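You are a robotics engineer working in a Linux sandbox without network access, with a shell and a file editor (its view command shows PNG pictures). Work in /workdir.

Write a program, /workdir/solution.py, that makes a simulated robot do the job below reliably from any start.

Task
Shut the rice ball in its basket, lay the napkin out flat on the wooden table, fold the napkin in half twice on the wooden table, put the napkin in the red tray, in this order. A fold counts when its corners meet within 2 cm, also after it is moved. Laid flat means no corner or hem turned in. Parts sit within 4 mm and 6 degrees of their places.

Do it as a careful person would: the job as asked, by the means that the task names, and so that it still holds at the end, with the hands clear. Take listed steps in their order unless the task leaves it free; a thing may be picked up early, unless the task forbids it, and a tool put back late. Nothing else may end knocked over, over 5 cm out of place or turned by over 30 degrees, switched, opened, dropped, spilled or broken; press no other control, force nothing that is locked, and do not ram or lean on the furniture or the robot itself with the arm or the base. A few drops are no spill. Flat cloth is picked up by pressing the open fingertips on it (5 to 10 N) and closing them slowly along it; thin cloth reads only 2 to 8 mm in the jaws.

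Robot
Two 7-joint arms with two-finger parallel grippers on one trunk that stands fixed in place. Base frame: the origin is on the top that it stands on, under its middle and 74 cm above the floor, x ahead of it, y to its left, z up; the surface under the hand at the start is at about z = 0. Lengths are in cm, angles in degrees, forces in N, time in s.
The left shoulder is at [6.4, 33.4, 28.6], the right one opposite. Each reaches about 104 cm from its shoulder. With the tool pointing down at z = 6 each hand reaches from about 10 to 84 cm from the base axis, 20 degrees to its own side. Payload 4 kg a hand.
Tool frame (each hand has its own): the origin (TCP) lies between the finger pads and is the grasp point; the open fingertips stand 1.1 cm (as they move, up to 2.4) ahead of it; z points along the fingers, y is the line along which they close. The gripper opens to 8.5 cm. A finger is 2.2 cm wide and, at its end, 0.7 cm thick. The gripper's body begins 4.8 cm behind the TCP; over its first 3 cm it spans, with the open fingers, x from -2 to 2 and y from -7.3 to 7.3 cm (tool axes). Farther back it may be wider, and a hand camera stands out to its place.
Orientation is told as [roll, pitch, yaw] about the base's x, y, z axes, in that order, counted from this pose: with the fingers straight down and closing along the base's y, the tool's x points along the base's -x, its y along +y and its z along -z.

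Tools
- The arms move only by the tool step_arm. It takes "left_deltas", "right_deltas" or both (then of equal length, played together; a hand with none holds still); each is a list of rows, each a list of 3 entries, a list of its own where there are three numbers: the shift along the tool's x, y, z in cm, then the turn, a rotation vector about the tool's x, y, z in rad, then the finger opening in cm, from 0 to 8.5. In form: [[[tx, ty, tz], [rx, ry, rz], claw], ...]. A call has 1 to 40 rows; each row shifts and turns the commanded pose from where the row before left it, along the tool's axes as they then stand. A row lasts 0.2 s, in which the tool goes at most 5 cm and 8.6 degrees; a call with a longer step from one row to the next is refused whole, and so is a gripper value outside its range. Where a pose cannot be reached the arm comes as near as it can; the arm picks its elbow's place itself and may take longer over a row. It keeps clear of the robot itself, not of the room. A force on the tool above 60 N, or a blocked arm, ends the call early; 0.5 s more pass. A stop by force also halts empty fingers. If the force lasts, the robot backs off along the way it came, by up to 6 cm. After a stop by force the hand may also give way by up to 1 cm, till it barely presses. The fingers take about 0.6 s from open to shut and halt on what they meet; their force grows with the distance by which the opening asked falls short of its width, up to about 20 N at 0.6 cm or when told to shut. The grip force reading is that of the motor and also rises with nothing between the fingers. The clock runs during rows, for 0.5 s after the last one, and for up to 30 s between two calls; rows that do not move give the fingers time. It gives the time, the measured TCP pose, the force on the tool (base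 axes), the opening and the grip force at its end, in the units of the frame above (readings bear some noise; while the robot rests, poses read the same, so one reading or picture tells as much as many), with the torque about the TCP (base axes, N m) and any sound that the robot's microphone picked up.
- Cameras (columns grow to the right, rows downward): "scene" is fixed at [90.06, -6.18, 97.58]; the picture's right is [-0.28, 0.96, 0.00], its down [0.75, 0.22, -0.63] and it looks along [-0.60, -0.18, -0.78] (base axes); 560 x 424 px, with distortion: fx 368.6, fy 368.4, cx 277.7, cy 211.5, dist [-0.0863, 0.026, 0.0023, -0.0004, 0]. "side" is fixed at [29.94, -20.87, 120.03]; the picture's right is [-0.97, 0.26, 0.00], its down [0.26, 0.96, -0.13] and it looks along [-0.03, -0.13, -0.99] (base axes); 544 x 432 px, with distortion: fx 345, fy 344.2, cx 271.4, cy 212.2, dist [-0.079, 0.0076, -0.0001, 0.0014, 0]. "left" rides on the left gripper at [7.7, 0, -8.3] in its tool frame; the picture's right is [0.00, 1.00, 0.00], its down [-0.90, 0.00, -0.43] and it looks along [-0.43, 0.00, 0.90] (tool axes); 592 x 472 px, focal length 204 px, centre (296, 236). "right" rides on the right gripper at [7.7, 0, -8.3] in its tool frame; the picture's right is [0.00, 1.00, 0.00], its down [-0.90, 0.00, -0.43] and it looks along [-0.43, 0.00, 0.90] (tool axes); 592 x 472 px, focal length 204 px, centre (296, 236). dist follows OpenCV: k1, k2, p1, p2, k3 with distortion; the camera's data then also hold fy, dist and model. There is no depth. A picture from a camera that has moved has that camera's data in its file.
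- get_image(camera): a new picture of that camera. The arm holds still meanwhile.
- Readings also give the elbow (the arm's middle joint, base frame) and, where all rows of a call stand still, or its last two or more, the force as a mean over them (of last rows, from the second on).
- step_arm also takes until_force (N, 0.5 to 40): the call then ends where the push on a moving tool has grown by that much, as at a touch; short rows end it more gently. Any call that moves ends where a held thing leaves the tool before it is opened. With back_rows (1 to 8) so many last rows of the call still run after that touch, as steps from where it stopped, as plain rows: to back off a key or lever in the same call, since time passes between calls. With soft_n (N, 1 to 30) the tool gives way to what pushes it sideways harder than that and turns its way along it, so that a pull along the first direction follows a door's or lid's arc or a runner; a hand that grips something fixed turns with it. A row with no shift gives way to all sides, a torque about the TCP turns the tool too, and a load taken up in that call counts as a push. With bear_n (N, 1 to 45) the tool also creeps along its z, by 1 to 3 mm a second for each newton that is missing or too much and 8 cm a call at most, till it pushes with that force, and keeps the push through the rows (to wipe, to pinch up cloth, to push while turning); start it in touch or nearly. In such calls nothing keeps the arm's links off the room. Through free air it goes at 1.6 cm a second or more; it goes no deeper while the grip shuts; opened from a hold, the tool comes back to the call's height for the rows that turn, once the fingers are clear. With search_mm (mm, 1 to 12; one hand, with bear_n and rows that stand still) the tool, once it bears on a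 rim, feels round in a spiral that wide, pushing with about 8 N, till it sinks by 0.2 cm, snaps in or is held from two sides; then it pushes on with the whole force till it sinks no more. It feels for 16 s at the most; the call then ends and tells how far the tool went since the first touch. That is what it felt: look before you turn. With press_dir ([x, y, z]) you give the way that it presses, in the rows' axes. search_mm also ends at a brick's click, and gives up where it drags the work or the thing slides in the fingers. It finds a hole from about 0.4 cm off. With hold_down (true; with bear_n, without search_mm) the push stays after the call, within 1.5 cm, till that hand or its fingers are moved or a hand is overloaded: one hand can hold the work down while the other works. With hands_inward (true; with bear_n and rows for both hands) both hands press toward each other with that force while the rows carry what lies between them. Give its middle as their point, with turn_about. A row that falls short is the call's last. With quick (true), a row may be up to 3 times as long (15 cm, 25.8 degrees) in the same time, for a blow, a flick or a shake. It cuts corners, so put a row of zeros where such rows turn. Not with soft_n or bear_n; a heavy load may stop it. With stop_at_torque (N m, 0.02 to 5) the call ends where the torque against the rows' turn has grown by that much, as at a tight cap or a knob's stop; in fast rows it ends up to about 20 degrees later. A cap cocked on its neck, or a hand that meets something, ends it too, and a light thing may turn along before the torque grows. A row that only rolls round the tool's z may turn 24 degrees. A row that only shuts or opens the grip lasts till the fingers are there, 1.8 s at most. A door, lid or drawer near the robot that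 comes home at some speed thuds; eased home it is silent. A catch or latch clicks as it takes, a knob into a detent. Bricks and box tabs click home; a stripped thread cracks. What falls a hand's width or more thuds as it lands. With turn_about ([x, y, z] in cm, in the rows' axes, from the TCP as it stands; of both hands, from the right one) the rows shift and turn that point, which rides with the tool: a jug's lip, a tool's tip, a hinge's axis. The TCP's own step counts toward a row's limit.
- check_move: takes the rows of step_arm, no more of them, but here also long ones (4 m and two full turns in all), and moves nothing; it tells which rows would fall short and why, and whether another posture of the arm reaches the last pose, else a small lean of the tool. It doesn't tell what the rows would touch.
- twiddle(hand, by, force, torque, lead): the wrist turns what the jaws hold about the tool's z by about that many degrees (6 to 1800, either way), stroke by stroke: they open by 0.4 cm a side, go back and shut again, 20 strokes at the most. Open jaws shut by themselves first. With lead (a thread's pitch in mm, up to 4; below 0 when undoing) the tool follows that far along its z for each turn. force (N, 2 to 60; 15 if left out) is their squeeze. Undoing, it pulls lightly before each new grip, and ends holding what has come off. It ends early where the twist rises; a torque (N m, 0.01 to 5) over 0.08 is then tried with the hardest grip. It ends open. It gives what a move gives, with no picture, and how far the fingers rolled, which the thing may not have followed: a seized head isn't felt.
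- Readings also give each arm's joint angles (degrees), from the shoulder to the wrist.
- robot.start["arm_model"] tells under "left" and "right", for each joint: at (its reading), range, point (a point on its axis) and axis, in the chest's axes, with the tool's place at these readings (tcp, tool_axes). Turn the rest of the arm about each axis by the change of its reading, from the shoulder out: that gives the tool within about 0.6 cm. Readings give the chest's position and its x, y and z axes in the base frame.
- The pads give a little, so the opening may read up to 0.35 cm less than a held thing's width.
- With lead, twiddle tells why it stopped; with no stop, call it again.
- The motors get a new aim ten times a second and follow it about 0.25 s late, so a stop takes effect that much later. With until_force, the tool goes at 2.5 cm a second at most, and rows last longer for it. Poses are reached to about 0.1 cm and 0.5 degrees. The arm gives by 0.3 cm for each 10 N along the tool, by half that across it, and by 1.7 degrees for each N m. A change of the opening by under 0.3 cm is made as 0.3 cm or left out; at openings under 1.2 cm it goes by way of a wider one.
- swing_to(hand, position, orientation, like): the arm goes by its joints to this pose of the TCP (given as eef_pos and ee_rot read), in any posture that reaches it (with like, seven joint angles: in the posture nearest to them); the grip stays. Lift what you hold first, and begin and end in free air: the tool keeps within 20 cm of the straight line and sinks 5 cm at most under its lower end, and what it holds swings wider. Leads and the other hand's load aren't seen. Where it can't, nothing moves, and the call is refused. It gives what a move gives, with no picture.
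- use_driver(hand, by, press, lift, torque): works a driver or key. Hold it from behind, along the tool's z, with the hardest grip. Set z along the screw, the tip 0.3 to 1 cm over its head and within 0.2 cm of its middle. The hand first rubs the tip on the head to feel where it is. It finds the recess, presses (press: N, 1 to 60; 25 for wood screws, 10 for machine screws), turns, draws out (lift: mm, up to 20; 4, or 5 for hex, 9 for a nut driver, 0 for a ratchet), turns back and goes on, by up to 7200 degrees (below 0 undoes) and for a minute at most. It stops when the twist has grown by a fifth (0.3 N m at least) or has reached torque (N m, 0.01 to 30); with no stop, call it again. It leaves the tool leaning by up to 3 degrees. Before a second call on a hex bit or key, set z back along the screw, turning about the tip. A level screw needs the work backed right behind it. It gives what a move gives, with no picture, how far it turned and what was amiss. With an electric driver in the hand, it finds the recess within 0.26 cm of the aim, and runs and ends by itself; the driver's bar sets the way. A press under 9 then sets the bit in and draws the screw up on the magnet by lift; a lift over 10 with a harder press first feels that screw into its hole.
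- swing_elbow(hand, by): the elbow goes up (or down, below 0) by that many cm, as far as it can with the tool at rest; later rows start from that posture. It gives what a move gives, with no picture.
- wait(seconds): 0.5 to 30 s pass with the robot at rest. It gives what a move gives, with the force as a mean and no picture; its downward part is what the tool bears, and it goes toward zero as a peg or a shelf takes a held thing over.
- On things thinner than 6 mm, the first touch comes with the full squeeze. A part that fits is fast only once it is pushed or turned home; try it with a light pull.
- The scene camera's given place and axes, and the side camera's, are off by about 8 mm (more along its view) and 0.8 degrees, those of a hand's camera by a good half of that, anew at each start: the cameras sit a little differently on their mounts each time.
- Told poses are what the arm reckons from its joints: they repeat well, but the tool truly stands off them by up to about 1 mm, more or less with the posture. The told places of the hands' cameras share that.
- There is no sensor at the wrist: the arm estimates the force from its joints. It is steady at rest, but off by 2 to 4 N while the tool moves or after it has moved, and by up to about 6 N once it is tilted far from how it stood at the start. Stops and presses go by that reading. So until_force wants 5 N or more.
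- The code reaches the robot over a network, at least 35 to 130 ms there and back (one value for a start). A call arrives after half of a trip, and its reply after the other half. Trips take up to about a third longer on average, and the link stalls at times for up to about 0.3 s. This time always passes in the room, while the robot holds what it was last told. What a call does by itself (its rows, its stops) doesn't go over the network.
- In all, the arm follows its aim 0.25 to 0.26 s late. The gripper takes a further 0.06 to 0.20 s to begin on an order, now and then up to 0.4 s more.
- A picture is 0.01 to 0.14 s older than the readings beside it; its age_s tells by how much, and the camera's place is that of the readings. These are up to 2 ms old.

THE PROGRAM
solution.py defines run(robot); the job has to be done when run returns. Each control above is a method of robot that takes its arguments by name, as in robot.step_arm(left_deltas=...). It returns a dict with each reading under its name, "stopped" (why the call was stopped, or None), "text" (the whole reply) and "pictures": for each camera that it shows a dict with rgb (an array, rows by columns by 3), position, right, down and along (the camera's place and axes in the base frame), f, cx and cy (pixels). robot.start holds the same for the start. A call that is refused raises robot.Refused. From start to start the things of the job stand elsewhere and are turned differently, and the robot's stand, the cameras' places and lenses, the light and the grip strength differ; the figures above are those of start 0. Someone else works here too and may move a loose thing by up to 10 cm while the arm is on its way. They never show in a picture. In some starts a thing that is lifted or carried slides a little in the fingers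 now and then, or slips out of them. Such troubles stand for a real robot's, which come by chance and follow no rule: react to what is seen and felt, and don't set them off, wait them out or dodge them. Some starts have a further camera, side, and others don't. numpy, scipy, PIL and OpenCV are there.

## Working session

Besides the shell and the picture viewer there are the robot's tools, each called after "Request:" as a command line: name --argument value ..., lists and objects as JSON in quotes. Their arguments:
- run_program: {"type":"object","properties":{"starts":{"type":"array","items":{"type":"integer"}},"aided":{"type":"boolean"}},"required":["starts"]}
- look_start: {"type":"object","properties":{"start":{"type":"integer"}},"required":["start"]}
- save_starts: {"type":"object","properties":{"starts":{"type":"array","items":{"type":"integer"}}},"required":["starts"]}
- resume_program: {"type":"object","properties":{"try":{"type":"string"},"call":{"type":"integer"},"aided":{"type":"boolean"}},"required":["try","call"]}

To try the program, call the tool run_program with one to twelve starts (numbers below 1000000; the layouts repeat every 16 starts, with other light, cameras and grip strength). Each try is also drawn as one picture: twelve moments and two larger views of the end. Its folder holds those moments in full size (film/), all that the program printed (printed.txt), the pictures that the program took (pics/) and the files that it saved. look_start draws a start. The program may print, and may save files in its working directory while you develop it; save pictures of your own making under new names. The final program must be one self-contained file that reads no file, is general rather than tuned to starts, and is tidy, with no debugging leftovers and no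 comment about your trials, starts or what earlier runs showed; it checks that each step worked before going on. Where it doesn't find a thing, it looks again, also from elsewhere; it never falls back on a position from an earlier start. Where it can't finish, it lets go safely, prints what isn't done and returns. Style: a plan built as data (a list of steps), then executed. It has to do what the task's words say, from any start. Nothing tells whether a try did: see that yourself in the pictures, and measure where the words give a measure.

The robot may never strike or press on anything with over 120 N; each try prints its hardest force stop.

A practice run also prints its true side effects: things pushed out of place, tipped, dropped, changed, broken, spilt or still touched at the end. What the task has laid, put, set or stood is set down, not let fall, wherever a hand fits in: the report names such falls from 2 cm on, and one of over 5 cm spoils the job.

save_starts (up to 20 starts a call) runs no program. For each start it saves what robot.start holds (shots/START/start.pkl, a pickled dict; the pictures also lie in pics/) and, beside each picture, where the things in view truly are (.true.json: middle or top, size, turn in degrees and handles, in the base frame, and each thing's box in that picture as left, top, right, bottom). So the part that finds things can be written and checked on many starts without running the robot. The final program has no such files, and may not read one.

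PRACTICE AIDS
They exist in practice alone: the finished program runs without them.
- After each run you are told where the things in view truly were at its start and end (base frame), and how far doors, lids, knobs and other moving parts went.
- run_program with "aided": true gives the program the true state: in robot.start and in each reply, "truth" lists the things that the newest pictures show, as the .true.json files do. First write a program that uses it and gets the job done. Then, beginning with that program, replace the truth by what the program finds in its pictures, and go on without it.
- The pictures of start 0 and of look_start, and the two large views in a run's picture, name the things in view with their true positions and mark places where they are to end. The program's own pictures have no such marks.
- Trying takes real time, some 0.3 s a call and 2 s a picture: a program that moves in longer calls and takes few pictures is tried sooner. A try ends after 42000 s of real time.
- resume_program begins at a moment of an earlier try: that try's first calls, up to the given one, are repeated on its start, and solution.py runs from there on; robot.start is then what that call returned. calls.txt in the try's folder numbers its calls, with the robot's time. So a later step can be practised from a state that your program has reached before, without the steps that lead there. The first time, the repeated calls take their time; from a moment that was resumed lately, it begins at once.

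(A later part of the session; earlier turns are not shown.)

```bash
cd /workdir; cat src/32_things_view.py src/35_cloth_view.py src/36_weave_view.py src/50_cloth_hands.py
```

```text
# ---------------------------------------------------------------- seeing the table and what stands on it

BALL_RADIUS, BALL_MIDDLE = 2.65, 2.2
BASKET_RIM, BASKET_FLOOR = 8.0, 3.4
LID_RADIUS, LID_TOP, KNOB_RADIUS, KNOB_TOP = 4.7, 3.8, 1.1, 6.0
LID_SEAT = 4.6           # height of the lid's lower edge when it sits on the basket
BOARD = 1.0              # thickness of the board that things may stand on
TRAY, TRAY_RIM, TRAY_FLOOR = 25.0, 2.0, 0.4
TABLE_LENGTH = 139.0


class Tray(namedtuple("Tray", "middle turn")):
    """Where the tray stands and how it is turned."""

    def covers(self, places, margin=0.0):
        sides = np.array([toward(self.turn), toward(self.turn + 90.0)])
        return abs((places - self.middle) @ sides.T).max(-1) < TRAY / 2 + margin

    def rim_pose(self, z):
        """The pose that has the middle of its right-hand rim between the jaws."""
        return pose(self.middle - toward(self.turn + 90.0) * (TRAY / 2 - 0.2), z, self.turn + 180.0)


class Table(namedtuple("Table", "front left")):
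    """The x of the table's front edge and the y of its left end."""

    @property
    def right(self):
        return self.left - TABLE_LENGTH

    def holds(self, places, margin=0.0):
        x, y = places[..., 0], places[..., 1]
        return (x < self.front + margin) & (y < self.left + margin) & (y > self.right - margin)

    def wood(self, picture):
        """Warmth, redness and light of the bare top in a picture."""
        view = TopView(picture, picture["position"], 30.0, 0.0, 0.5)
        top = view.seen & self.holds(view.grid) & (view.warmth > 0.2) & (view.redness < 0.5)
        if not top.any():
            raise Failed("the table is not in view")
        return [np.median(layer[top]) for layer in (view.warmth, view.redness, view.light)]


def find_table(picture):
    """The table's edges, seen from above its front left part."""
    view = TopView(picture, picture["position"], 50.0, 0.0, 0.25)
    ahead, across = np.moveaxis(view.grid - picture["position"][:2], -1, 0)
    under = (abs(ahead + 3.0) < 12.0) & (abs(across) < 30.0) & (view.redness < 0.5)
    warmth, light = np.percentile(view.warmth[under], 60), np.median(view.light[under])
    wood = view.seen & (view.warmth > warmth - 0.2) & (view.light > 0.55 * light)
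    top = filled_part(view.morph(view.morph(wood, cv2.MORPH_OPEN, 0.5), cv2.MORPH_CLOSE, 1.0), under)
    fronts = np.where(top, view.grid[..., 0], -1e3).max(0)[abs(across[0] + 4.0) < 20.0]
    ends = np.where(top, view.grid[..., 1], -1e3).max(1)[abs(ahead[:, 0] + 2.0) < 9.0]
    edges = np.array([np.median(fronts), np.median(ends)])
    steady = min(np.mean(abs(fronts - edges[0]) < 1.0), np.mean(abs(ends - edges[1]) < 1.0)) > 0.5
    return Table(*(edges - (0.15, 0.6))) if steady and abs(edges - picture["position"][:2]).max() < 42.0 else None


def front_edge(picture, table, ys):
    """The x of the table's front edge, from a picture that shows it bare at these y."""
    xs = table.front + np.arange(-1.5, 1.5, 0.05)
    points = np.stack([*np.meshgrid(xs, ys), np.zeros((len(ys), len(xs)))], -1)
    colours = np.log(sample(picture["rgb"].astype(np.float32), project(picture, points)) + 20.0)
    change = np.linalg.norm(gaussian_filter1d(np.median(colours, axis=0), 3.0, axis=0, order=1), axis=1)
    return float(xs[change.argmax()])


def find_tray(picture, table, centre, half):
    view = TopView(picture, centre, half, TRAY_RIM, 0.15)
    red = view.seen & table.holds(view.grid, 6.0) & (view.redness > table.wood(picture)[1] + 0.4)
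    red = filled_part(view.morph(red, cv2.MORPH_CLOSE, 0.6), red)
    if red.sum() < 100:
        return None
    middle, sides, turn = cv2.minAreaRect(view.outline(red).astype(np.float32))
    return Tray(np.array(middle), wrap(turn, 90.0)) if np.abs(np.subtract(sides, TRAY)).max() < 2.0 else None


def find_ball(picture, table, centre, half, foot=BOARD / 2):
    """A round, pale, bright patch with nothing blue in it."""
    view = TopView(picture, centre, half, foot + BALL_MIDDLE + 0.6)
    warmth, _, light = table.wood(picture)
    pale = (abs(view.warmth - warmth + 0.38) < 0.24) & (view.light > 0.6 * light)
    fits = table.holds(view.grid, 2.0) & (view.mean(pale, -1.0, BALL_RADIUS - 0.6) > 0.8)
    return view.peak(view.roundness(BALL_RADIUS - 0.25, BALL_RADIUS + 0.25) * fits, 0.33)


def knob_contrast(view):
    """How much darker and redder each place is than the ring around it."""
    shade = view.redness - 0.5 * np.log(view.light)
    return view.mean(shade, -1.0, KNOB_RADIUS - 0.2) - view.mean(shade, KNOB_RADIUS + 0.7, KNOB_RADIUS + 1.7)


def find_lid(picture, table, centre, half, foot=BOARD / 2):
    """The place of the knob: a small dark round in the middle of a large one."""
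    knobs = TopView(picture, centre, half, foot + KNOB_TOP - 0.3)
    discs = TopView(picture, centre, half, foot + LID_TOP)
    disc = cv2.dilate(discs.roundness(LID_RADIUS - 0.25, LID_RADIUS + 0.25), np.ones((13, 13)))
    warm = knobs.mean(knobs.warmth, -1.0, 3.0) > table.wood(picture)[0] - 0.25
    fits = table.holds(knobs.grid, 1.0) & warm & (disc > 0.25) & (knob_contrast(knobs) > 0.15)
    return knobs.peak(knobs.roundness(KNOB_RADIUS - 0.2, KNOB_RADIUS + 0.2) * fits, 0.4)


def find_basket(picture, table, centre, half):
    """A wicker-coloured ring with no knob in its middle."""
    view = TopView(picture, centre, half, BASKET_RIM)
    knob = cv2.dilate(knob_contrast(TopView(picture, centre, half, KNOB_TOP)) *
                      (view.mean(view.warmth, 2.6, 3.4) < view.mean(view.warmth, -1.0, 2.0) + 0.1), np.ones((15, 15)))
    warm = view.mean(view.warmth, 3.3, 3.9) > table.wood(picture)[0] - 0.05
    return view.peak(view.roundness(3.5, 4.1) * (table.holds(view.grid, 1.0) & warm & (knob < 0.15)), 0.3)


def board_under(picture, table, place, radius):
    """The share of a circle round a thing that runs over the board, and the heading toward that share."""
    view = TopView(picture, place, radius + 8.0, BOARD)
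    warmth, _, light = table.wood(picture)
    board = view.morph((abs(view.warmth - warmth + 0.45) < 0.2) & (view.light > 0.6 * light), cv2.MORPH_OPEN, 0.4)
    ring = np.array([toward(a) for a in range(0, 360, 5)])
    on_board = view.at(board, place + ring * radius) > 0.5
    return float(on_board.mean()), heading(ring[on_board].sum(0))


# ---------------------------------------------------------------- seeing the napkin

NAPKIN = 35.0            # side of the napkin
CHECK = NAPKIN / 20      # side of one of its checks

# u and v run along the two edges; match tells how well the checks fit a true corner that lies
# flat, and blue which of the two edges has a blue stripe along it.
Corner = namedtuple("Corner", "tip u v match blue")


class Cloth:
    """The napkin as one top view shows it."""

    def __init__(self, view, mask):
        self.view, self.mask = view, mask
        self.outline = view.outline(mask)
        self.area = mask.sum() * view.step ** 2
        self.middle = view.grid[mask].mean(0)
        self.depth = view.distance_from(~mask)
        self.corners = sorted(self.find_corners(), key=lambda c: -c.match)

    @classmethod
    def find(cls, view, allowed, least, glossy):
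        """The blue checks and the pale ones among them, told by their colour from the wood and from gleams on the tray."""
        usable = view.seen & allowed
        lit = usable & (view.light > 45)
        if lit.sum() < 500:
            return None
        wood = np.percentile(view.warmth[lit], 85)
        blue = view.morph(usable & (view.warmth < wood - 0.95) & (view.rgb[..., 2] > 45), cv2.MORPH_OPEN, 0.2)
        if blue.sum() * view.step ** 2 < least / 5:
            return None
        away = view.distance_from(blue)
        core = view.morph(blue, cv2.MORPH_CLOSE, 2.0)
        white = np.percentile(view.warmth[core], 85)
        around = (lit & (away > 3.5) & (away < 8.0) & (abs(view.warmth - wood) < 0.3)).astype(np.float32)
        window = (int(20 / view.step),) * 2
        local = (cv2.blur(view.warmth * around, window) + 1e-3 * wood) / (cv2.blur(around, window) + 1e-3)
        bright = view.light > 0.3 * np.percentile(view.light[core], 85)
        pale = usable & (view.warmth < (white + local) / 2) & (away < 3.2) & (bright | core)
        pale &= ~glossy | (view.redness < np.percentile(view.redness[core], 85) + 0.06)
        mask = filled_part(view.morph(pale, cv2.MORPH_OPEN, 0.2), blue)
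        return cls(view, mask) if mask.sum() * view.step ** 2 > least else None

    def inside(self, places):
        """How far inside the outline the places lie."""
        return self.view.at(self.depth, places)

    def weave(self, tip, u, v, size=5.2):
        """How well the checks fit those of a corner at tip, and which edges are blue."""
        a, b = np.meshgrid(*[np.arange(0.3, size, 0.2)] * 2, indexing="ij")
        seen = -self.view.at(self.view.warmth, tip + a[..., None] * u + b[..., None] * v)
        seen = unit(seen - seen.mean())
        fits = []
        for blue in ((0, 0), (0, 1), (1, 0), (1, 1)):
            p, q = (b // CHECK + blue[0]) % 2, (a // CHECK + blue[1]) % 2
            model = 0.25 * (p + q) + 0.5 * p * q
            fits.append((float((unit(model - model.mean()) * seen).sum()), blue))
        return max(fits)

    def find_corners(self):
        line, count = self.outline, len(self.outline)
        ahead, behind = np.roll(line, -25, 0) - line, line - np.roll(line, 25, 0)
        turn = np.degrees(np.arctan2(cross(behind, ahead), (behind * ahead).sum(1)))
        for i in np.flatnonzero((turn > 45) & (turn == maximum_filter1d(turn, 31, mode="wrap"))):
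            a, u = fit_line(line[(i + np.arange(6, 50)) % count])
            b, v = fit_line(line[(i - np.arange(6, 50)) % count])
            angle = np.degrees(np.arctan2(cross(u, v), u @ v))
            if 25 < angle < 140:
                tip = a + u * cross(b - a, v) / cross(u, v)
                tip = tip if dist(tip, line[i]) < 1.0 else line[i]
                match, blue = self.weave(tip, u, v)
                yield Corner(tip, u, v, match - max(0.0, abs(angle - 90) - 28) / 100, blue)

    def quad(self):
        """The four points of the outline that span the most, anticlockwise."""
        points = self.outline[::2]
        hull = points[np.sort(cv2.convexHull(points.astype(np.float32), returnPoints=False)[:, 0])]
        across = hull[None] - hull[:, None]
        sides = cross(across[:, :, None], across[:, None, :])
        i, k = np.unravel_index(np.argmax(sides.max(2) - sides.min(2)), sides.shape[:2])
        return hull[[i, sides[i, k].argmin(), k, sides[i, k].argmax()]]

    def ends(self):
        """The rear and the front pair of those four points, the left one of each first."""
        corners = sorted(self.quad(), key=lambda p: p[0])
        return [np.array(sorted(pair, key=lambda p: -p[1])) for pair in (corners[:2], corners[2:])]

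    def corner_at(self, point, within=1.5):
        near = [c for c in self.corners if dist(c.tip, point) < within]
        return near[0] if near else None


class Weave:
    """The lattice of blue checks on the napkin's top layer; it maps the table to the cloth and back.

    Cloth coordinates are in cm, the first running roughly along x and the second along y.
    """

    def __init__(self, cloth):
        self.cloth = cloth
        view = cloth.view
        blue = (view.warmth < np.mean(np.percentile(view.warmth[cloth.mask], [10, 50]))) & cloth.mask
        _, _, stats, middles = cv2.connectedComponentsWithStats(view.morph(blue, cv2.MORPH_OPEN, 0.3).astype(np.uint8))
        size = stats[:, cv2.CC_STAT_AREA] * (view.step / CHECK) ** 2
        self.places, self.marks = self.chain(view.place(middles[(size > 0.4) & (size < 1.5)]))

    @staticmethod
    def chain(spots):
        """Numbers the spots from the middle outward, each by its step from a neighbour."""
        steps = (spots[:, None] - spots[None]).reshape(-1, 2) @ [1.0, 1.0j]
        steps = steps[abs(abs(steps) - 2 * CHECK) < 0.5]
        if len(steps) < 8:
            return np.zeros((0, 2)), np.zeros((0, 2))
        first = toward(np.degrees(np.angle((steps ** 4).sum())) / 4)
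        frame = 2 * CHECK * np.array([first, left_of(first)])
        found = {(0, 0): int(np.linalg.norm(spots - spots.mean(0), axis=1).argmin())}
        queue = [(0, 0)]
        for i, k in queue:
            for step in ((1, 0), (0, 1), (-1, 0), (0, -1)):
                cell = (i + step[0], k + step[1])
                off = np.linalg.norm(spots - spots[found[i, k]] - step @ frame, axis=1)
                if cell not in found and off.min() < 0.9 and off.argmin() not in found.values():
                    found[cell] = int(off.argmin())
                    queue.append(cell)
        return spots[list(found.values())], 2 * CHECK * np.array(list(found), float)

    @staticmethod
    def carry(points, source, target):
        """Maps points by the affine map that fits the pairs nearest to each."""
        offset = source[None] - np.atleast_2d(points)[:, None]
        far = (offset ** 2).sum(-1)
        weight = np.exp((far.min(1, keepdims=True) - far) / 18.0) + 1e-4
        design = np.concatenate([np.ones(far.shape + (1,)), offset], -1)
        weighted = (design * weight[..., None]).transpose(0, 2, 1)
        fit = np.linalg.solve(weighted @ design + 1e-6 * np.eye(3), weighted @ target)
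        return fit[:, 0].reshape(np.shape(points))

    def on_table(self, marks):
        return self.carry(marks, self.marks, self.places)

    def on_cloth(self, places):
        return self.carry(places, self.places, self.marks)

    @property
    def whole(self):
        """Whether every row and every column of blue checks shows."""
        return len(self.marks) >= 85 and np.allclose(np.ptp(self.marks, axis=0), NAPKIN - 2 * CHECK)

    @property
    def middle(self):
        """The napkin's middle in cloth coordinates; it lies half a check off the middle of the blue ones."""
        checks = (self.marks.min(0) + self.marks.max(0)) / 2
        seen = np.percentile(self.on_cloth(self.cloth.outline[::3]), [10, 90], axis=0).mean(0)
        return checks - np.where(checks > seen, 1, -1) * CHECK / 2

    def shortfall(self, place):
        """By how much the outline falls short of the napkin's corner that is nearest to the place."""
        middle = self.middle
        way = unit(np.sign(self.on_cloth(place) - middle))
        return NAPKIN / 2 ** 0.5 - ((self.on_cloth(self.cloth.outline) - middle) @ way).max()

    def spread_out(self):
        """Whether all of the napkin shows: the blue checks, and every corner and hem around them."""
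        if not self.whole:
            return False
        border = abs(self.on_cloth(self.cloth.outline) - self.middle)
        hems = border[border.min(1) < NAPKIN / 2 - 2.5].max(1)
        log('   SHORT', np.array([self.shortfall(c) for c in self.cloth.quad()]), NAPKIN / 2 - hems.min())  #DEV
        return max(map(self.shortfall, self.cloth.quad())) < 0.9 and hems.min() > NAPKIN / 2 - 0.9

    def middle_line(self, inset):
        """The rear and the front end of the line between two rows of checks that halves the napkin."""
        outline = self.on_cloth(self.cloth.outline[::3])
        across = (np.round(np.percentile(outline[:, 1], [8, 92]).mean() / CHECK - 0.5) + 0.5) * CHECK
        along = outline[abs(outline[:, 1] - across) < 2.5, 0]
        return self.on_table(np.array([[along.min() + inset, across], [along.max() - inset, across]]))


def crease_offset(picture, at, nearest):
    """The step from the jaws' middle to the border between two rows of checks.

    The checks are read on both sides of the jaws, from nearest outward, so that it
    works over the flat cloth and on a ridge that has been pinched up alike.
    """
    view = TopView(picture, at.tips, 7.0, step=0.05)
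    across = unit(at.axes[:2, 1])
    strip = at.tips[:2] - np.outer(np.arange(0.0, 1.2, 0.1), toward(at.yaw))
    waves = 1.0
    for side in (1, -1):
        steps = side * (nearest + np.arange(0.025, 2 * CHECK, 0.05))
        shade = view.at(view.warmth, strip[:, None] + np.outer(steps, across)).mean(0)
        waves = waves * (shade @ np.exp(1j * np.pi * steps / CHECK))
    return across * np.angle(-waves) * CHECK / (2 * np.pi)


# ---------------------------------------------------------------- handling cloth

EMPTY, CRAMMED = 0.08, 1.6      # the jaws read less with no cloth in them, and more only with something else

# The opening at the start of a pinch, how hard the fingertips bear on the cloth, and the steps in which they close.
Pinch = namedtuple("Pinch", "opening press step")
DEEP = Pinch(5.0, 9.0, 0.6)
FINE = Pinch(3.2, 13.0, 0.33)
CORNER = Pinch(6.0, 6.0, 0.5)


def holding(rig, hands):
    return all(EMPTY < rig.gap(h) < CRAMMED for h in hands)


def hover(rig, grips, opening, height=2.5):
    return rig.travel_all({h: g.shifted(z=height) for h, g in grips.items()}, gap=opening)


def touch_down(rig, grips, opening):
    """Brings the fingertips just above the cloth; gives what each hand's force reads there."""
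    shorter = 1.3 * (opening / 8.5) ** 3
    rig.sweep({h: [g.shifted(z=0.4 - shorter)] for h, g in grips.items()}, 2.5, gap=opening)
    return {h: float(np.clip(rig.force(h)[2], -2.0, 5.0)) for h in grips}


def pinch(rig, grips, kind, drifts=None):
    """From above: presses the open fingertips down and closes them, while each hand moves by its drift.

    The jaws shut fully only when they are off the table, so it ends with a slight lift.
    """
    bias = touch_down(rig, grips, kind.opening)
    force = kind.press + float(np.mean(list(bias.values())))
    gaps = [*np.arange(kind.opening - kind.step, 1.19, -kind.step), 0.0]
    rig.fingers(grips, [kind.opening] * 5, bear_n=force)
    rig.fingers(grips, gaps, drifts, bear_n=force)
    rig.fingers(grips, [0.0], bear_n=force)
    rig.sweep({h: [rig.pose(h).shifted(z=0.5)] for h in grips}, 0.6)
    log('   PINCH', [rig.gap(h) for h in grips], 'bias', list(bias.values())); nap('pinched')  #DEV
    return holding(rig, grips)


def stroke(rig, spots, shift):
    """Presses the fingertips lightly on the cloth and draws it along the table, the hands parting a little."""
    apart = 0.4 * unit(spots["left"] - spots["right"])
    shifts, grips = {"left": shift + apart, "right": shift - apart}, {}
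    for hand, spot in spots.items():
        yaw = rig.pick_yaw(hand, spot, 0.0)
        lean = max((rig.reachable(hand, at, 0.0, yaw).lean for at in (spot, spot + shift)), key=np.linalg.norm)
        grips[hand] = tip_pose(spot, 0.0, yaw, lean)
    hover(rig, grips, 2.0)
    force = 4.0 + float(np.mean(list(touch_down(rig, grips, 2.0).values())))
    rig.fingers(HANDS, [2.0] * 6, bear_n=force)
    rig.play(rig.rows({h: [rig.pose(h).shifted(shifts[h])] for h in HANDS}, 1.0), bear_n=force)
    rig.rise(HANDS, 6.0)
    nap('stroked')  #DEV


def let_go(rig, hands):
    rig.fingers(hands, [2.0, 3.5, 5.0])
    rig.rise(hands)


def drop_cloth(rig):
    """Lowers whatever cloth is in the jaws to the table, lets go of it and leaves both hands in free air."""
    hands = [h for h in HANDS if rig.asked[h] < 1.0]
    high = {h: [rig.reachable(h, rig.pose(h).tips, 1.5, rig.pose(h).yaw, level=False)] for h in hands
            if holding(rig, [h]) and rig.pose(h).tips[2] > 2.5}
    if high:
        rig.sweep(high, 2.5, until_force=8.0)
    if hands:
        let_go(rig, hands)


def carry(rig, stations, speed):
    """Moves both hands as they stand; a station gives the place midway between their fingertips, and the height."""
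    held = {h: rig.pose(h) for h in HANDS}
    middle = between_hands(rig)
    return rig.sweep({h: [tip_pose(at.tips[:2] + place - middle, height, at.yaw, at.lean) for place, height in stations]
                      for h, at in held.items()}, speed)


def between_hands(rig):
    return np.mean([rig.pose(h).tips[:2] for h in HANDS], axis=0)


class Pair:
    """Both hands, with the cloth hanging from the line between them.

    The line's heading runs from the left hand to the right one. A hand keeps its angle
    to that line, unless it is given the angle that it is to take.
    """

    def __init__(self, rig, **angles):
        self.rig = rig
        self.measure()
        self.yaws = {h: rig.pose(h).yaw - self.line for h in HANDS}
        for hand, angle in angles.items():
            self.yaws[hand] += wrap(angle - self.yaws[hand], 180.0)

    def measure(self):
        a, b = (self.rig.pose(h).tips for h in HANDS)
        self.middle, self.height = (a + b)[:2] / 2, (a + b)[2] / 2
        self.line, self.width = wrap(heading(b - a) + 90.0) - 90.0, dist(a, b)

    def poses(self, middle, height, line=None, width=None):
        line, width = self.line if line is None else line, width or self.width
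        return {h: self.rig.reachable(h, middle - side * toward(line) * width / 2, height, line + self.yaws[h], level=False)
                for h, side in zip(HANDS, (1, -1))}

    def sweep(self, stations, speed, **options):
        arrived = self.rig.sweep({h: [poses[h] for poses in stations] for h in HANDS}, speed, **options)
        self.measure()
        return arrived

    def hang(self, middle, height, line, width):
        """Lifts the cloth and carries it to where it is to be laid from."""
        stations = [{h: self.rig.pose(h).shifted(z=0.12 * height) for h in HANDS}]
        for moved, risen, widened in ((0.3, 0.6, 0.5), (0.7, 0.95, 1.0), (1.0, 1.0, 1.0)):
            stations.append(self.poses(self.middle + (middle - self.middle) * moved, height * risen,
                                       self.line + (line - self.line) * moved,
                                       self.width + (width - self.width) * widened))
        arrived = self.sweep(stations, 3.5)
        for hand in HANDS:
            self.rig.raise_elbow(hand)
        nap('hung')  #DEV
        return arrived

    def tighten(self, most):
        """Draws the hands apart till the cloth is taut between them."""
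        self.sweep([self.poses(self.middle, self.height, width=most)], 0.4, until_force=6.0)
        log('   TIGHT to', self.width, 'most', most, str(self.rig.state['stopped'])[:30], [self.rig.gap(h) for h in HANDS])  #DEV
        if self.rig.state["stopped"]:
            self.width -= 1.0

    def follow(self, way, path, speed=3.0):
        """Moves to the line's left (way 1) or right, along a path of distances and heights."""
        ahead = left_of(toward(self.line)) * way
        arrived = self.sweep([self.poses(self.middle + ahead * gone, height) for gone, height in path], speed)
        nap('laid')  #DEV
        return arrived

    def lay(self, way, run, end=0.3, speed=3.0):
        """Brushes the hanging hem over the table and lays the rest down after it."""
        top = self.height
        return self.follow(way, ((5.0, top - 2.8), ((run + 3.5) / 2, (top + end) / 2 - 0.3), (run - 1.5, end + 2.2), (run, end)), speed)
```

```bash
cd /workdir; cat src/60_job.py src/65_basket.py src/90_plan.py
```

```text
# ---------------------------------------------------------------- looking about

class Job:
    """The robot, and what it has found out about the things on the table."""

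    def __init__(self, robot):
        self.rig = Rig(robot)
        self.table = self.tray = self.tray_home = self.cloth = self.depth = None
        self.places = {}
        self.layings = 0

    def picture_over(self, hand, xy, height, yaw=None, lean=5.0):
        self.rig.travel(hand, self.rig.look_pose(hand, xy, height, yaw, lean))
        return self.rig.picture(hand)

    def rest_pose(self, hand):
        """A place at the hand's own side, out of the other's way and view."""
        xy = (37.0, 27.0 if hand == "left" else -36.0)
        return pose(xy, 24.0, self.rig.free_yaw(hand, xy))

    def rest(self, hand):
        if dist(self.rig.pose(hand).p, self.rest_pose(hand).p) > 2.0:
            self.rig.travel(hand, self.rest_pose(hand))

    def lookouts(self):
        """Spots from above which, taken together, the right hand's camera sees the table; the nearest first."""
        front, right = self.table.front, self.table.right
        spots = [(front - 13.0, right + 26.0), (front - 38.0, right + 18.0), (front - 20.0, right + 55.0),
                 (front - 20.0, right + 88.0)]
        return sorted(np.array(spots), key=lambda spot: dist(spot, self.rig.pose("right").p[:2]))

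    def cloth_in(self, picture, centre, half, z=0.1, beside_tray=True, least=60.0):
        view = TopView(picture, centre, half, z)
        allowed = self.table.holds(view.grid, -0.1)
        for arm in self.rig.arms.values():
            allowed &= np.linalg.norm(view.grid - arm.base, axis=-1) > 7.0
        tray = self.tray.covers(view.grid, 0.7)
        cloth = Cloth.find(view, allowed & ~tray if beside_tray else allowed, least, tray)
        show(cloth)  #DEV
        return cloth

    def view_cloth(self, centre, height, half, z=0.1, hand="right", yaw=None, **options):
        """Looks down on the napkin with one hand's camera, the other hand being out of the way."""
        rig = self.rig
        above = rig.look_pose(hand, centre, height, rig.free_yaw(hand, centre, 90) if yaw is None else yaw)
        rig.travel_all({OTHER[hand]: self.rest_pose(OTHER[hand]), hand: above})
        self.cloth = self.cloth_in(rig.picture(hand), centre, half, z, **options)
        if self.cloth:
            self.places["napkin"] = self.cloth.middle
        return self.cloth

    def cloth_below(self, hand, z=0.1):
        """The part of the napkin around the place that the hand hovers over."""
        return self.cloth_in(self.rig.picture(hand), self.rig.pose(hand).tips, 11.0, z, least=12.0)

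    def has_room(self, spot):
        """Whether the open jaws can be pressed on the table there."""
        return bool(self.table.holds(spot, -0.3) and spot[1] > self.table.right + 9.0 and not self.tray.covers(spot, 4.0)
                    and all(dist(spot, arm.base) > 13.0 for arm in self.rig.arms.values())
                    and dist(spot, self.places.get("basket", (np.inf, 0.0))) > 12.0)

    @property
    def tray_place(self):
        """Where the tray stands while the napkin is worked on: in front of the left arm."""
        return np.array([self.table.front - 19.0, min(27.5, self.table.left - TRAY / 2 - 2.0)])

    @property
    def work_place(self):
        """The middle of the clear part of the table, where the napkin is laid out."""
        return np.array([self.table.front - 20.5, self.tray_place[1] - 34.5])


def calibrate(rig, hand):
    """Finds how the hand's camera sits on its mount, from two pictures that agree."""
    found, spot = [], rig.arms[hand].base + (26.0, -8.0)
    for shift, z in ((0.0, 13.0), (3.0, 15.0), (0.0, 18.0), (6.0, 17.0), (3.0, 22.0)):
        rig.travel(hand, pose(spot + (shift, 0.0), z, 90.0), gap=8.5)
        error = mount_error(rig.picture(hand), rig.pose(hand), rig.gap(hand))
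        log('   CAL', hand, None if error is None else np.round(error * 10))  #DEV
        if error is not None:
            agreeing = [e for e in found if dist(e, error) < 0.15]
            if agreeing:
                rig.mounts[hand] += (agreeing[0] + error) / 2
                return
            found.append(error)
    if found:
        rig.mounts[hand] += np.median(found, axis=0)


def look_about(job):
    """Calibrates both hand cameras and finds the table's edges and the tray."""
    for hand in HANDS:
        calibrate(job.rig, hand)
    for spot, height in (((40.0, 18.0), 46.0), ((44.0, 20.0), 38.0), ((40.0, 8.0), 50.0), ((46.0, 14.0), 42.0)):
        picture = job.picture_over("left", spot, height, 180.0)
        job.table = job.table or find_table(picture)
        job.tray = job.table and find_tray(picture, job.table, spot, 40.0)
        log('   TABLE', job.table and np.array(job.table) - TRUTH.get('wooden table', {}).get('top', [0, 0])[:2] - [39.85, 69.5])  #DEV
        if job.tray:
            return True
    return False


# ---------------------------------------------------------------- the tray

def look_at_tray(job):
    last = job.tray.middle
    for shift, height in (((2.0, -6.0), 38.0), ((4.0, -10.0), 46.0), ((4.0, -20.0), 46.0), ((10.0, -2.0), 46.0)):
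        spot = np.maximum(np.minimum(last + shift, (50.0, job.table.left - 20.0)), (36.0, -12.0))
        tray = find_tray(job.picture_over("left", spot, height, 180.0), job.table, last, 32.0)
        log('   TRAY', tray and tray.middle, tray and tray.turn, TRUTH.get('red tray', {}).get('centre'), TRUTH.get('red tray', {}).get('yaw'))  #DEV
        if tray:
            job.tray = tray
            return tray
    raise Failed("the tray is not to be seen")


def slide_tray(job, goal, within):
    """Takes the tray by its rim and slides it along the table, till it is seen to stand at the goal."""
    rig = job.rig
    if rig.pose("right").p[1] > -34.0:
        job.rest("right")
    for attempt in range(5):
        tray = look_at_tray(job)
        turn = wrap(goal.turn - tray.turn, 90.0)
        if dist(tray.middle, goal.middle) < within and abs(turn) < 4.0:
            return True
        if attempt < 4 and rig.travel("left", tray.rim_pose(6.5), gap=3.2, over=10.0):
            if rig.go("left", tray.rim_pose(3.4), speed=2.5, until_force=12.0):
                rig.fingers(["left"], [0.0, 0.0])
                if rig.gap("left") > 0.15:
                    job.tray_home = job.tray_home or tray
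                    halfway = (min(tray.middle[0], goal.middle[0]), (tray.middle[1] + goal.middle[1]) / 2)
                    way = Tray(np.array(halfway), tray.turn + turn / 2), Tray(goal.middle, tray.turn + turn)
                    rig.go("left", *[at.rim_pose(3.4) for at in way], speed=3.0)
                    job.tray = goal
                rig.fingers(["left"], [2.5])
            rig.rise(["left"])
    return False


def make_room(job):
    return slide_tray(job, Tray(job.tray_place, 0.0), 1.5)


def return_tray(job):
    return job.tray_home is None or slide_tray(job, job.tray_home, 1.5)


# ---------------------------------------------------------------- the rice ball, the basket and its lid

BALL_GRIP = 4.6          # height of the TCP over the foot of a ball that it holds
KNOB_GRIP = 6.6          # and over the lower edge of the lid
SEEN_FROM = {"rice ball": 24.0, "lid": 26.0, "basket": 27.0}


def find_thing(name, picture, table, centre, half):
    if name == "basket":
        return find_basket(picture, table, centre, half)
    if name == "rice ball":
        return find_ball(picture, table, centre, half)
    for foot in (BOARD / 2, LID_SEAT, BASKET_RIM):
        place = find_lid(picture, table, centre, half, foot)
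        if place is not None:
            return place
    return None


def locate(job, name):
    """Where a thing stands, and a picture from straight above it; it is sought all over if need be."""
    for lookout in [None] + job.lookouts():
        if lookout is not None:
            picture = job.picture_over("right", lookout, 44.0)
            seen = {thing: find_thing(thing, picture, job.table, lookout, 28.0) for thing in SEEN_FROM}
            job.places.update({thing: place for thing, place in seen.items() if place is not None})
        place = job.places.pop(name, None)
        for _ in range(3):
            if place is None:
                break
            picture = job.picture_over("right", place, SEEN_FROM[name], lean=0.0)
            guess, place = place, find_thing(name, picture, job.table, place, 13.0)
            log('   SEEN', name, None if place is None else (place - truth_of(name)) * 10)  #DEV
            if place is not None and dist(place, guess) < 1.5:
                job.places[name] = place
                return place, picture
    raise Failed("the %s is not to be seen" % name)


def grip_yaw(job, name, wanted):
    """A heading for taking a thing: the open jaws clear of the others, and as wanted if it can be."""
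    arm, now, place = job.rig.arms["right"], job.rig.pose("right").yaw, job.places[name]
    others = [p for thing, p in job.places.items() if dist(p, place) > 5.0]

    def worth(yaw):
        jaws = place + np.outer(np.linspace(-7.3, 7.3, 9), toward(yaw + 90.0))
        room = min([0.0] + [np.linalg.norm(jaws - other, axis=1).min() - 7.0 for other in others])
        wrist = min([30.0] + [arm.wrist_room(pose(p, 5.0, yaw)) for p in (place, job.places.get("basket", place))])
        askew = 0.0 if wanted is None else abs(wrap(yaw - wanted, 180.0))
        return 50.0 * room + 10.0 * wrist - askew - 0.05 * abs(yaw - now)

    return max(np.arange(-90.0, 400.0, 5.0), key=worth)


def reach_for(job, name, grip, opening):
    """Lowers the open jaws round a thing, if it is still there; tells whether they got there without a touch."""
    rig = job.rig
    rig.travel("right", grip.at_height(15.0), gap=opening)
    seen = find_thing(name, rig.picture("right"), job.table, grip.p[:2], 6.0)
    if seen is None or dist(seen, grip.p[:2]) > 1.3:
        return None
    rig.go("right", grip, speed=2.5, until_force=7.0)
    return not rig.state["stopped"]


def squeeze_ball(rig):
    """Closes the jaws in small steps till they just hold the soft ball."""
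    for gap in np.arange(2 * BALL_RADIUS, 2 * BALL_RADIUS - 1.0, -0.15):
        rig.fingers(["right"], [gap + 0.45, gap, gap])
        if rig.state["right_grasp_force"] > 6.5:
            rig.wait(0.5)
            if rig.state["right_grasp_force"] > 6.0:
                return True
    return False


def set_down(rig, hand):
    """Lowers what the hand holds till it stands on something, and lets go."""
    rig.go(hand, rig.pose(hand).at_height(SHUT_TIP + 1.0), speed=2.5, until_force=6.0)
    rig.fingers([hand], [min(8.5, rig.gap(hand) + 0.6)] * 2)
    rig.rise([hand], 12.0)


def ball_in_basket(job):
    basket, picture = locate(job, "basket")
    ball = find_ball(picture, job.table, basket, 7.0, BASKET_FLOOR)
    return ball is not None and dist(ball, basket) < 1.8


def put_ball_in_basket(job):
    rig = job.rig
    if "basket" not in job.places:
        locate(job, "basket")
    ball, picture = locate(job, "rice ball")
    share, board = board_under(picture, job.table, ball, BALL_RADIUS + 0.85)
    foot = BOARD * np.clip((share - 0.24) / 0.25, 0.0, 1.0)
    grip = pose(ball, foot + BALL_GRIP, grip_yaw(job, "rice ball", board if 0.15 < share < 0.6 else None))
    log('   BALL share', share, 'foot', float(foot), TRUTH.get('sticky rice ball', {}).get('centre'), TRUTH.get('sticky rice ball', {}).get('tilt'))  #DEV
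    if not (reach_for(job, "rice ball", grip, 7.5) and squeeze_ball(rig)):
        rig.go("right", grip.at_height(15.0), gap=7.5)
        return False
    log('   GRIP', rig.asked['right'], rig.gap('right'), rig.state['right_grasp_force'])  #DEV
    rig.go("right", grip.at_height(15.5), speed=3.0)
    for _ in range(3):
        if rig.state["right_grasp_force"] < 2.5:
            break
        over = pose(locate(job, "basket")[0], 15.5, rig.pose("right").yaw)
        rig.go("right", over, speed=3.0)
        if rig.state["right_grasp_force"] < 2.5:
            break
        # Any deeper, the rim would wedge the fingers together and crush the ball.
        lowest = BASKET_RIM + 1.9 + 0.5 * (rig.gap("right") - 5.2)
        rig.go("right", over.at_height(lowest), speed=0.5, until_force=5.0)
        log('   IN z', rig.pose('right').p[2], rig.state['stopped'], rig.state['right_grasp_force'])  #DEV
        if rig.pose("right").p[2] < lowest + 0.8:
            rig.fingers(["right"], [rig.gap("right") + 0.4] * 2)
            rig.go("right", over, speed=2.0)
            break
        rig.go("right", over, speed=3.0)
    else:
        rig.go("right", grip.at_height(15.5), speed=3.0)
        set_down(rig, "right")
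    rig.fingers(["right"], [7.5])
    return ball_in_basket(job)


def holds_lid(rig):
    return abs(rig.gap("right") - 2 * KNOB_RADIUS) < 0.4


def basket_is_shut(job):
    basket = job.places["basket"]
    picture = job.picture_over("right", basket, 29.0, lean=0.0)
    lid = find_lid(picture, job.table, basket, 8.0, LID_SEAT)
    log('   SHUT', None if lid is None else (lid - basket) * 10, TRUTH.get('woven lid', {}).get('centre'), TRUTH.get('woven lid', {}).get('tilt'))  #DEV
    return lid is not None and dist(lid, basket) < 1.2


def seat_lid(job):
    """Lowers the held lid onto the basket and feels it into place."""
    rig = job.rig
    over = pose(locate(job, "basket")[0], BASKET_RIM + KNOB_GRIP + 3.5, rig.pose("right").yaw)
    rig.go("right", over, over.shifted(z=-2.2), speed=3.0)
    if not holds_lid(rig):
        return False
    seated = LID_SEAT + KNOB_GRIP
    rig.go("right", over.at_height(seated - 1.8), speed=0.5, until_force=6.0)
    touched = bool(rig.state["stopped"])
    log('   SEAT', rig.pose('right').p[2], rig.state['stopped'])  #DEV
    if touched and holds_lid(rig) and rig.pose("right").p[2] > seated + 0.3:
        rig.fingers(["right"], [0.0] * 8, bear_n=8.0, search_mm=8)
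        log('   SEAT search', rig.pose('right').p[2], rig.state['stopped'])  #DEV
    if touched and rig.pose("right").p[2] < seated + 1.0:
        return True
    rig.go("right", over, speed=3.0)
    return False


def shut_basket(job):
    rig = job.rig
    lid, picture = locate(job, "lid")
    share, board = board_under(picture, job.table, lid, LID_RADIUS + 1.1)
    grip = pose(lid, KNOB_GRIP + 0.75 * BOARD * min(1.0, share / 0.12),
                grip_yaw(job, "lid", board + 90.0 if share > 0.03 else None))
    log('   LID share', share, TRUTH.get('woven lid', {}).get('centre'), TRUTH.get('woven lid', {}).get('tilt'))  #DEV
    clear = reach_for(job, "lid", grip, 5.0)
    if clear is None:
        return False
    if not clear:
        rig.go("right", rig.pose("right").shifted(z=0.4))
    rig.fingers(["right"], [0.0] * 3)
    seated = False
    if holds_lid(rig):
        rig.go("right", grip.at_height(BASKET_RIM + KNOB_GRIP + 3.5), speed=3.0)
        seated = any(holds_lid(rig) and seat_lid(job) for _ in range(3))
    if holds_lid(rig) and not seated:
        rig.go("right", grip.at_height(rig.pose("right").p[2]), speed=3.0)
        set_down(rig, "right")
    rig.fingers(["right"], [5.0] * 2)
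    rig.rise(["right"], 7.0)
    return seated and basket_is_shut(job)


# ---------------------------------------------------------------- the plan

# A step's act tells whether it was seen to work. If not, the plan goes back to the step named
# as back, or tries the same one again, unless the step has failed as often as it may.
Step = namedtuple("Step", "name act tries back", defaults=[None])

CLEAR_TRAY = "see that the tray is empty"
LAY_OUT = "lay the napkin out flat"
TO_EDGE = "slide the napkin's end over the table's edge"
CHECK_FOLDS = "check both folds"
PLAN = [
    Step("find the table's edges and the tray", look_about, 2),
    Step("put the rice ball in the basket", put_ball_in_basket, 6),
    Step("put the lid on the basket", shut_basket, 6),
    Step(CLEAR_TRAY, clear_tray, 6),
    Step("slide the tray aside", make_room, 2),
    Step(LAY_OUT, lay_out, 14),
    Step("fold the napkin in half", fold_once, 4, LAY_OUT),
    Step(TO_EDGE, slide_to_edge, 4, LAY_OUT),
    Step("fold the napkin in half again", fold_again, 5, TO_EDGE),
    Step(CHECK_FOLDS, check_folds, 4, CLEAR_TRAY),
    Step("turn the napkin's open side to the table's edge", turn_to_edge, 4, CLEAR_TRAY),
    Step("bring the tray", bring_tray, 2),
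    Step("put the napkin in the tray", put_in_tray, 5, CLEAR_TRAY),
    Step("slide the tray back", return_tray, 2),
]


def withdraw(job):
    """Sets down whatever is held, returns the tray and takes both hands clear."""
    rig = job.rig
    if rig.gap("right") > max(1.5, rig.asked["right"] + 0.05):
        set_down(rig, "right")
    drop_cloth(rig)
    return_tray(job)


def run(robot):
    robot = Spy(robot); log('LAYOUT', layout() if 'rice basket' in TRUTH else None)  #DEV
    job, names = Job(robot), [step.name for step in PLAN]
    left, index = [step.tries for step in PLAN], 0
    try:
        while index < len(PLAN):
            step = PLAN[index]
            worked = step.act(job)
            log('STEP', step.act.__name__, worked, 't=%.0f' % job.rig.state['time_s'], 'call', robot.n); worked = verdict(job, step, worked)  #DEV
            left[index] -= not worked
            if not left[index]:
                raise Failed("no try is left")
            index = index + 1 if worked else names.index(step.back or step.name)
        print("Done.")
    except (Failed, robot.Refused) as trouble:
        print("Not done (%s): %s." % (trouble, "; ".join(names[index:])))
        log('FAILED', trouble)  #DEV
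        try:
            withdraw(job)
        except (Failed, robot.Refused) as trouble:
            print("The tray is not back in its place (%s)." % trouble)
    job.rig.travel_all({hand: job.rest_pose(hand) for hand in HANDS})
    log('END', 't=%.0f' % job.rig.state['time_s'], 'real', _time.time() - robot.t0)  #DEV
```

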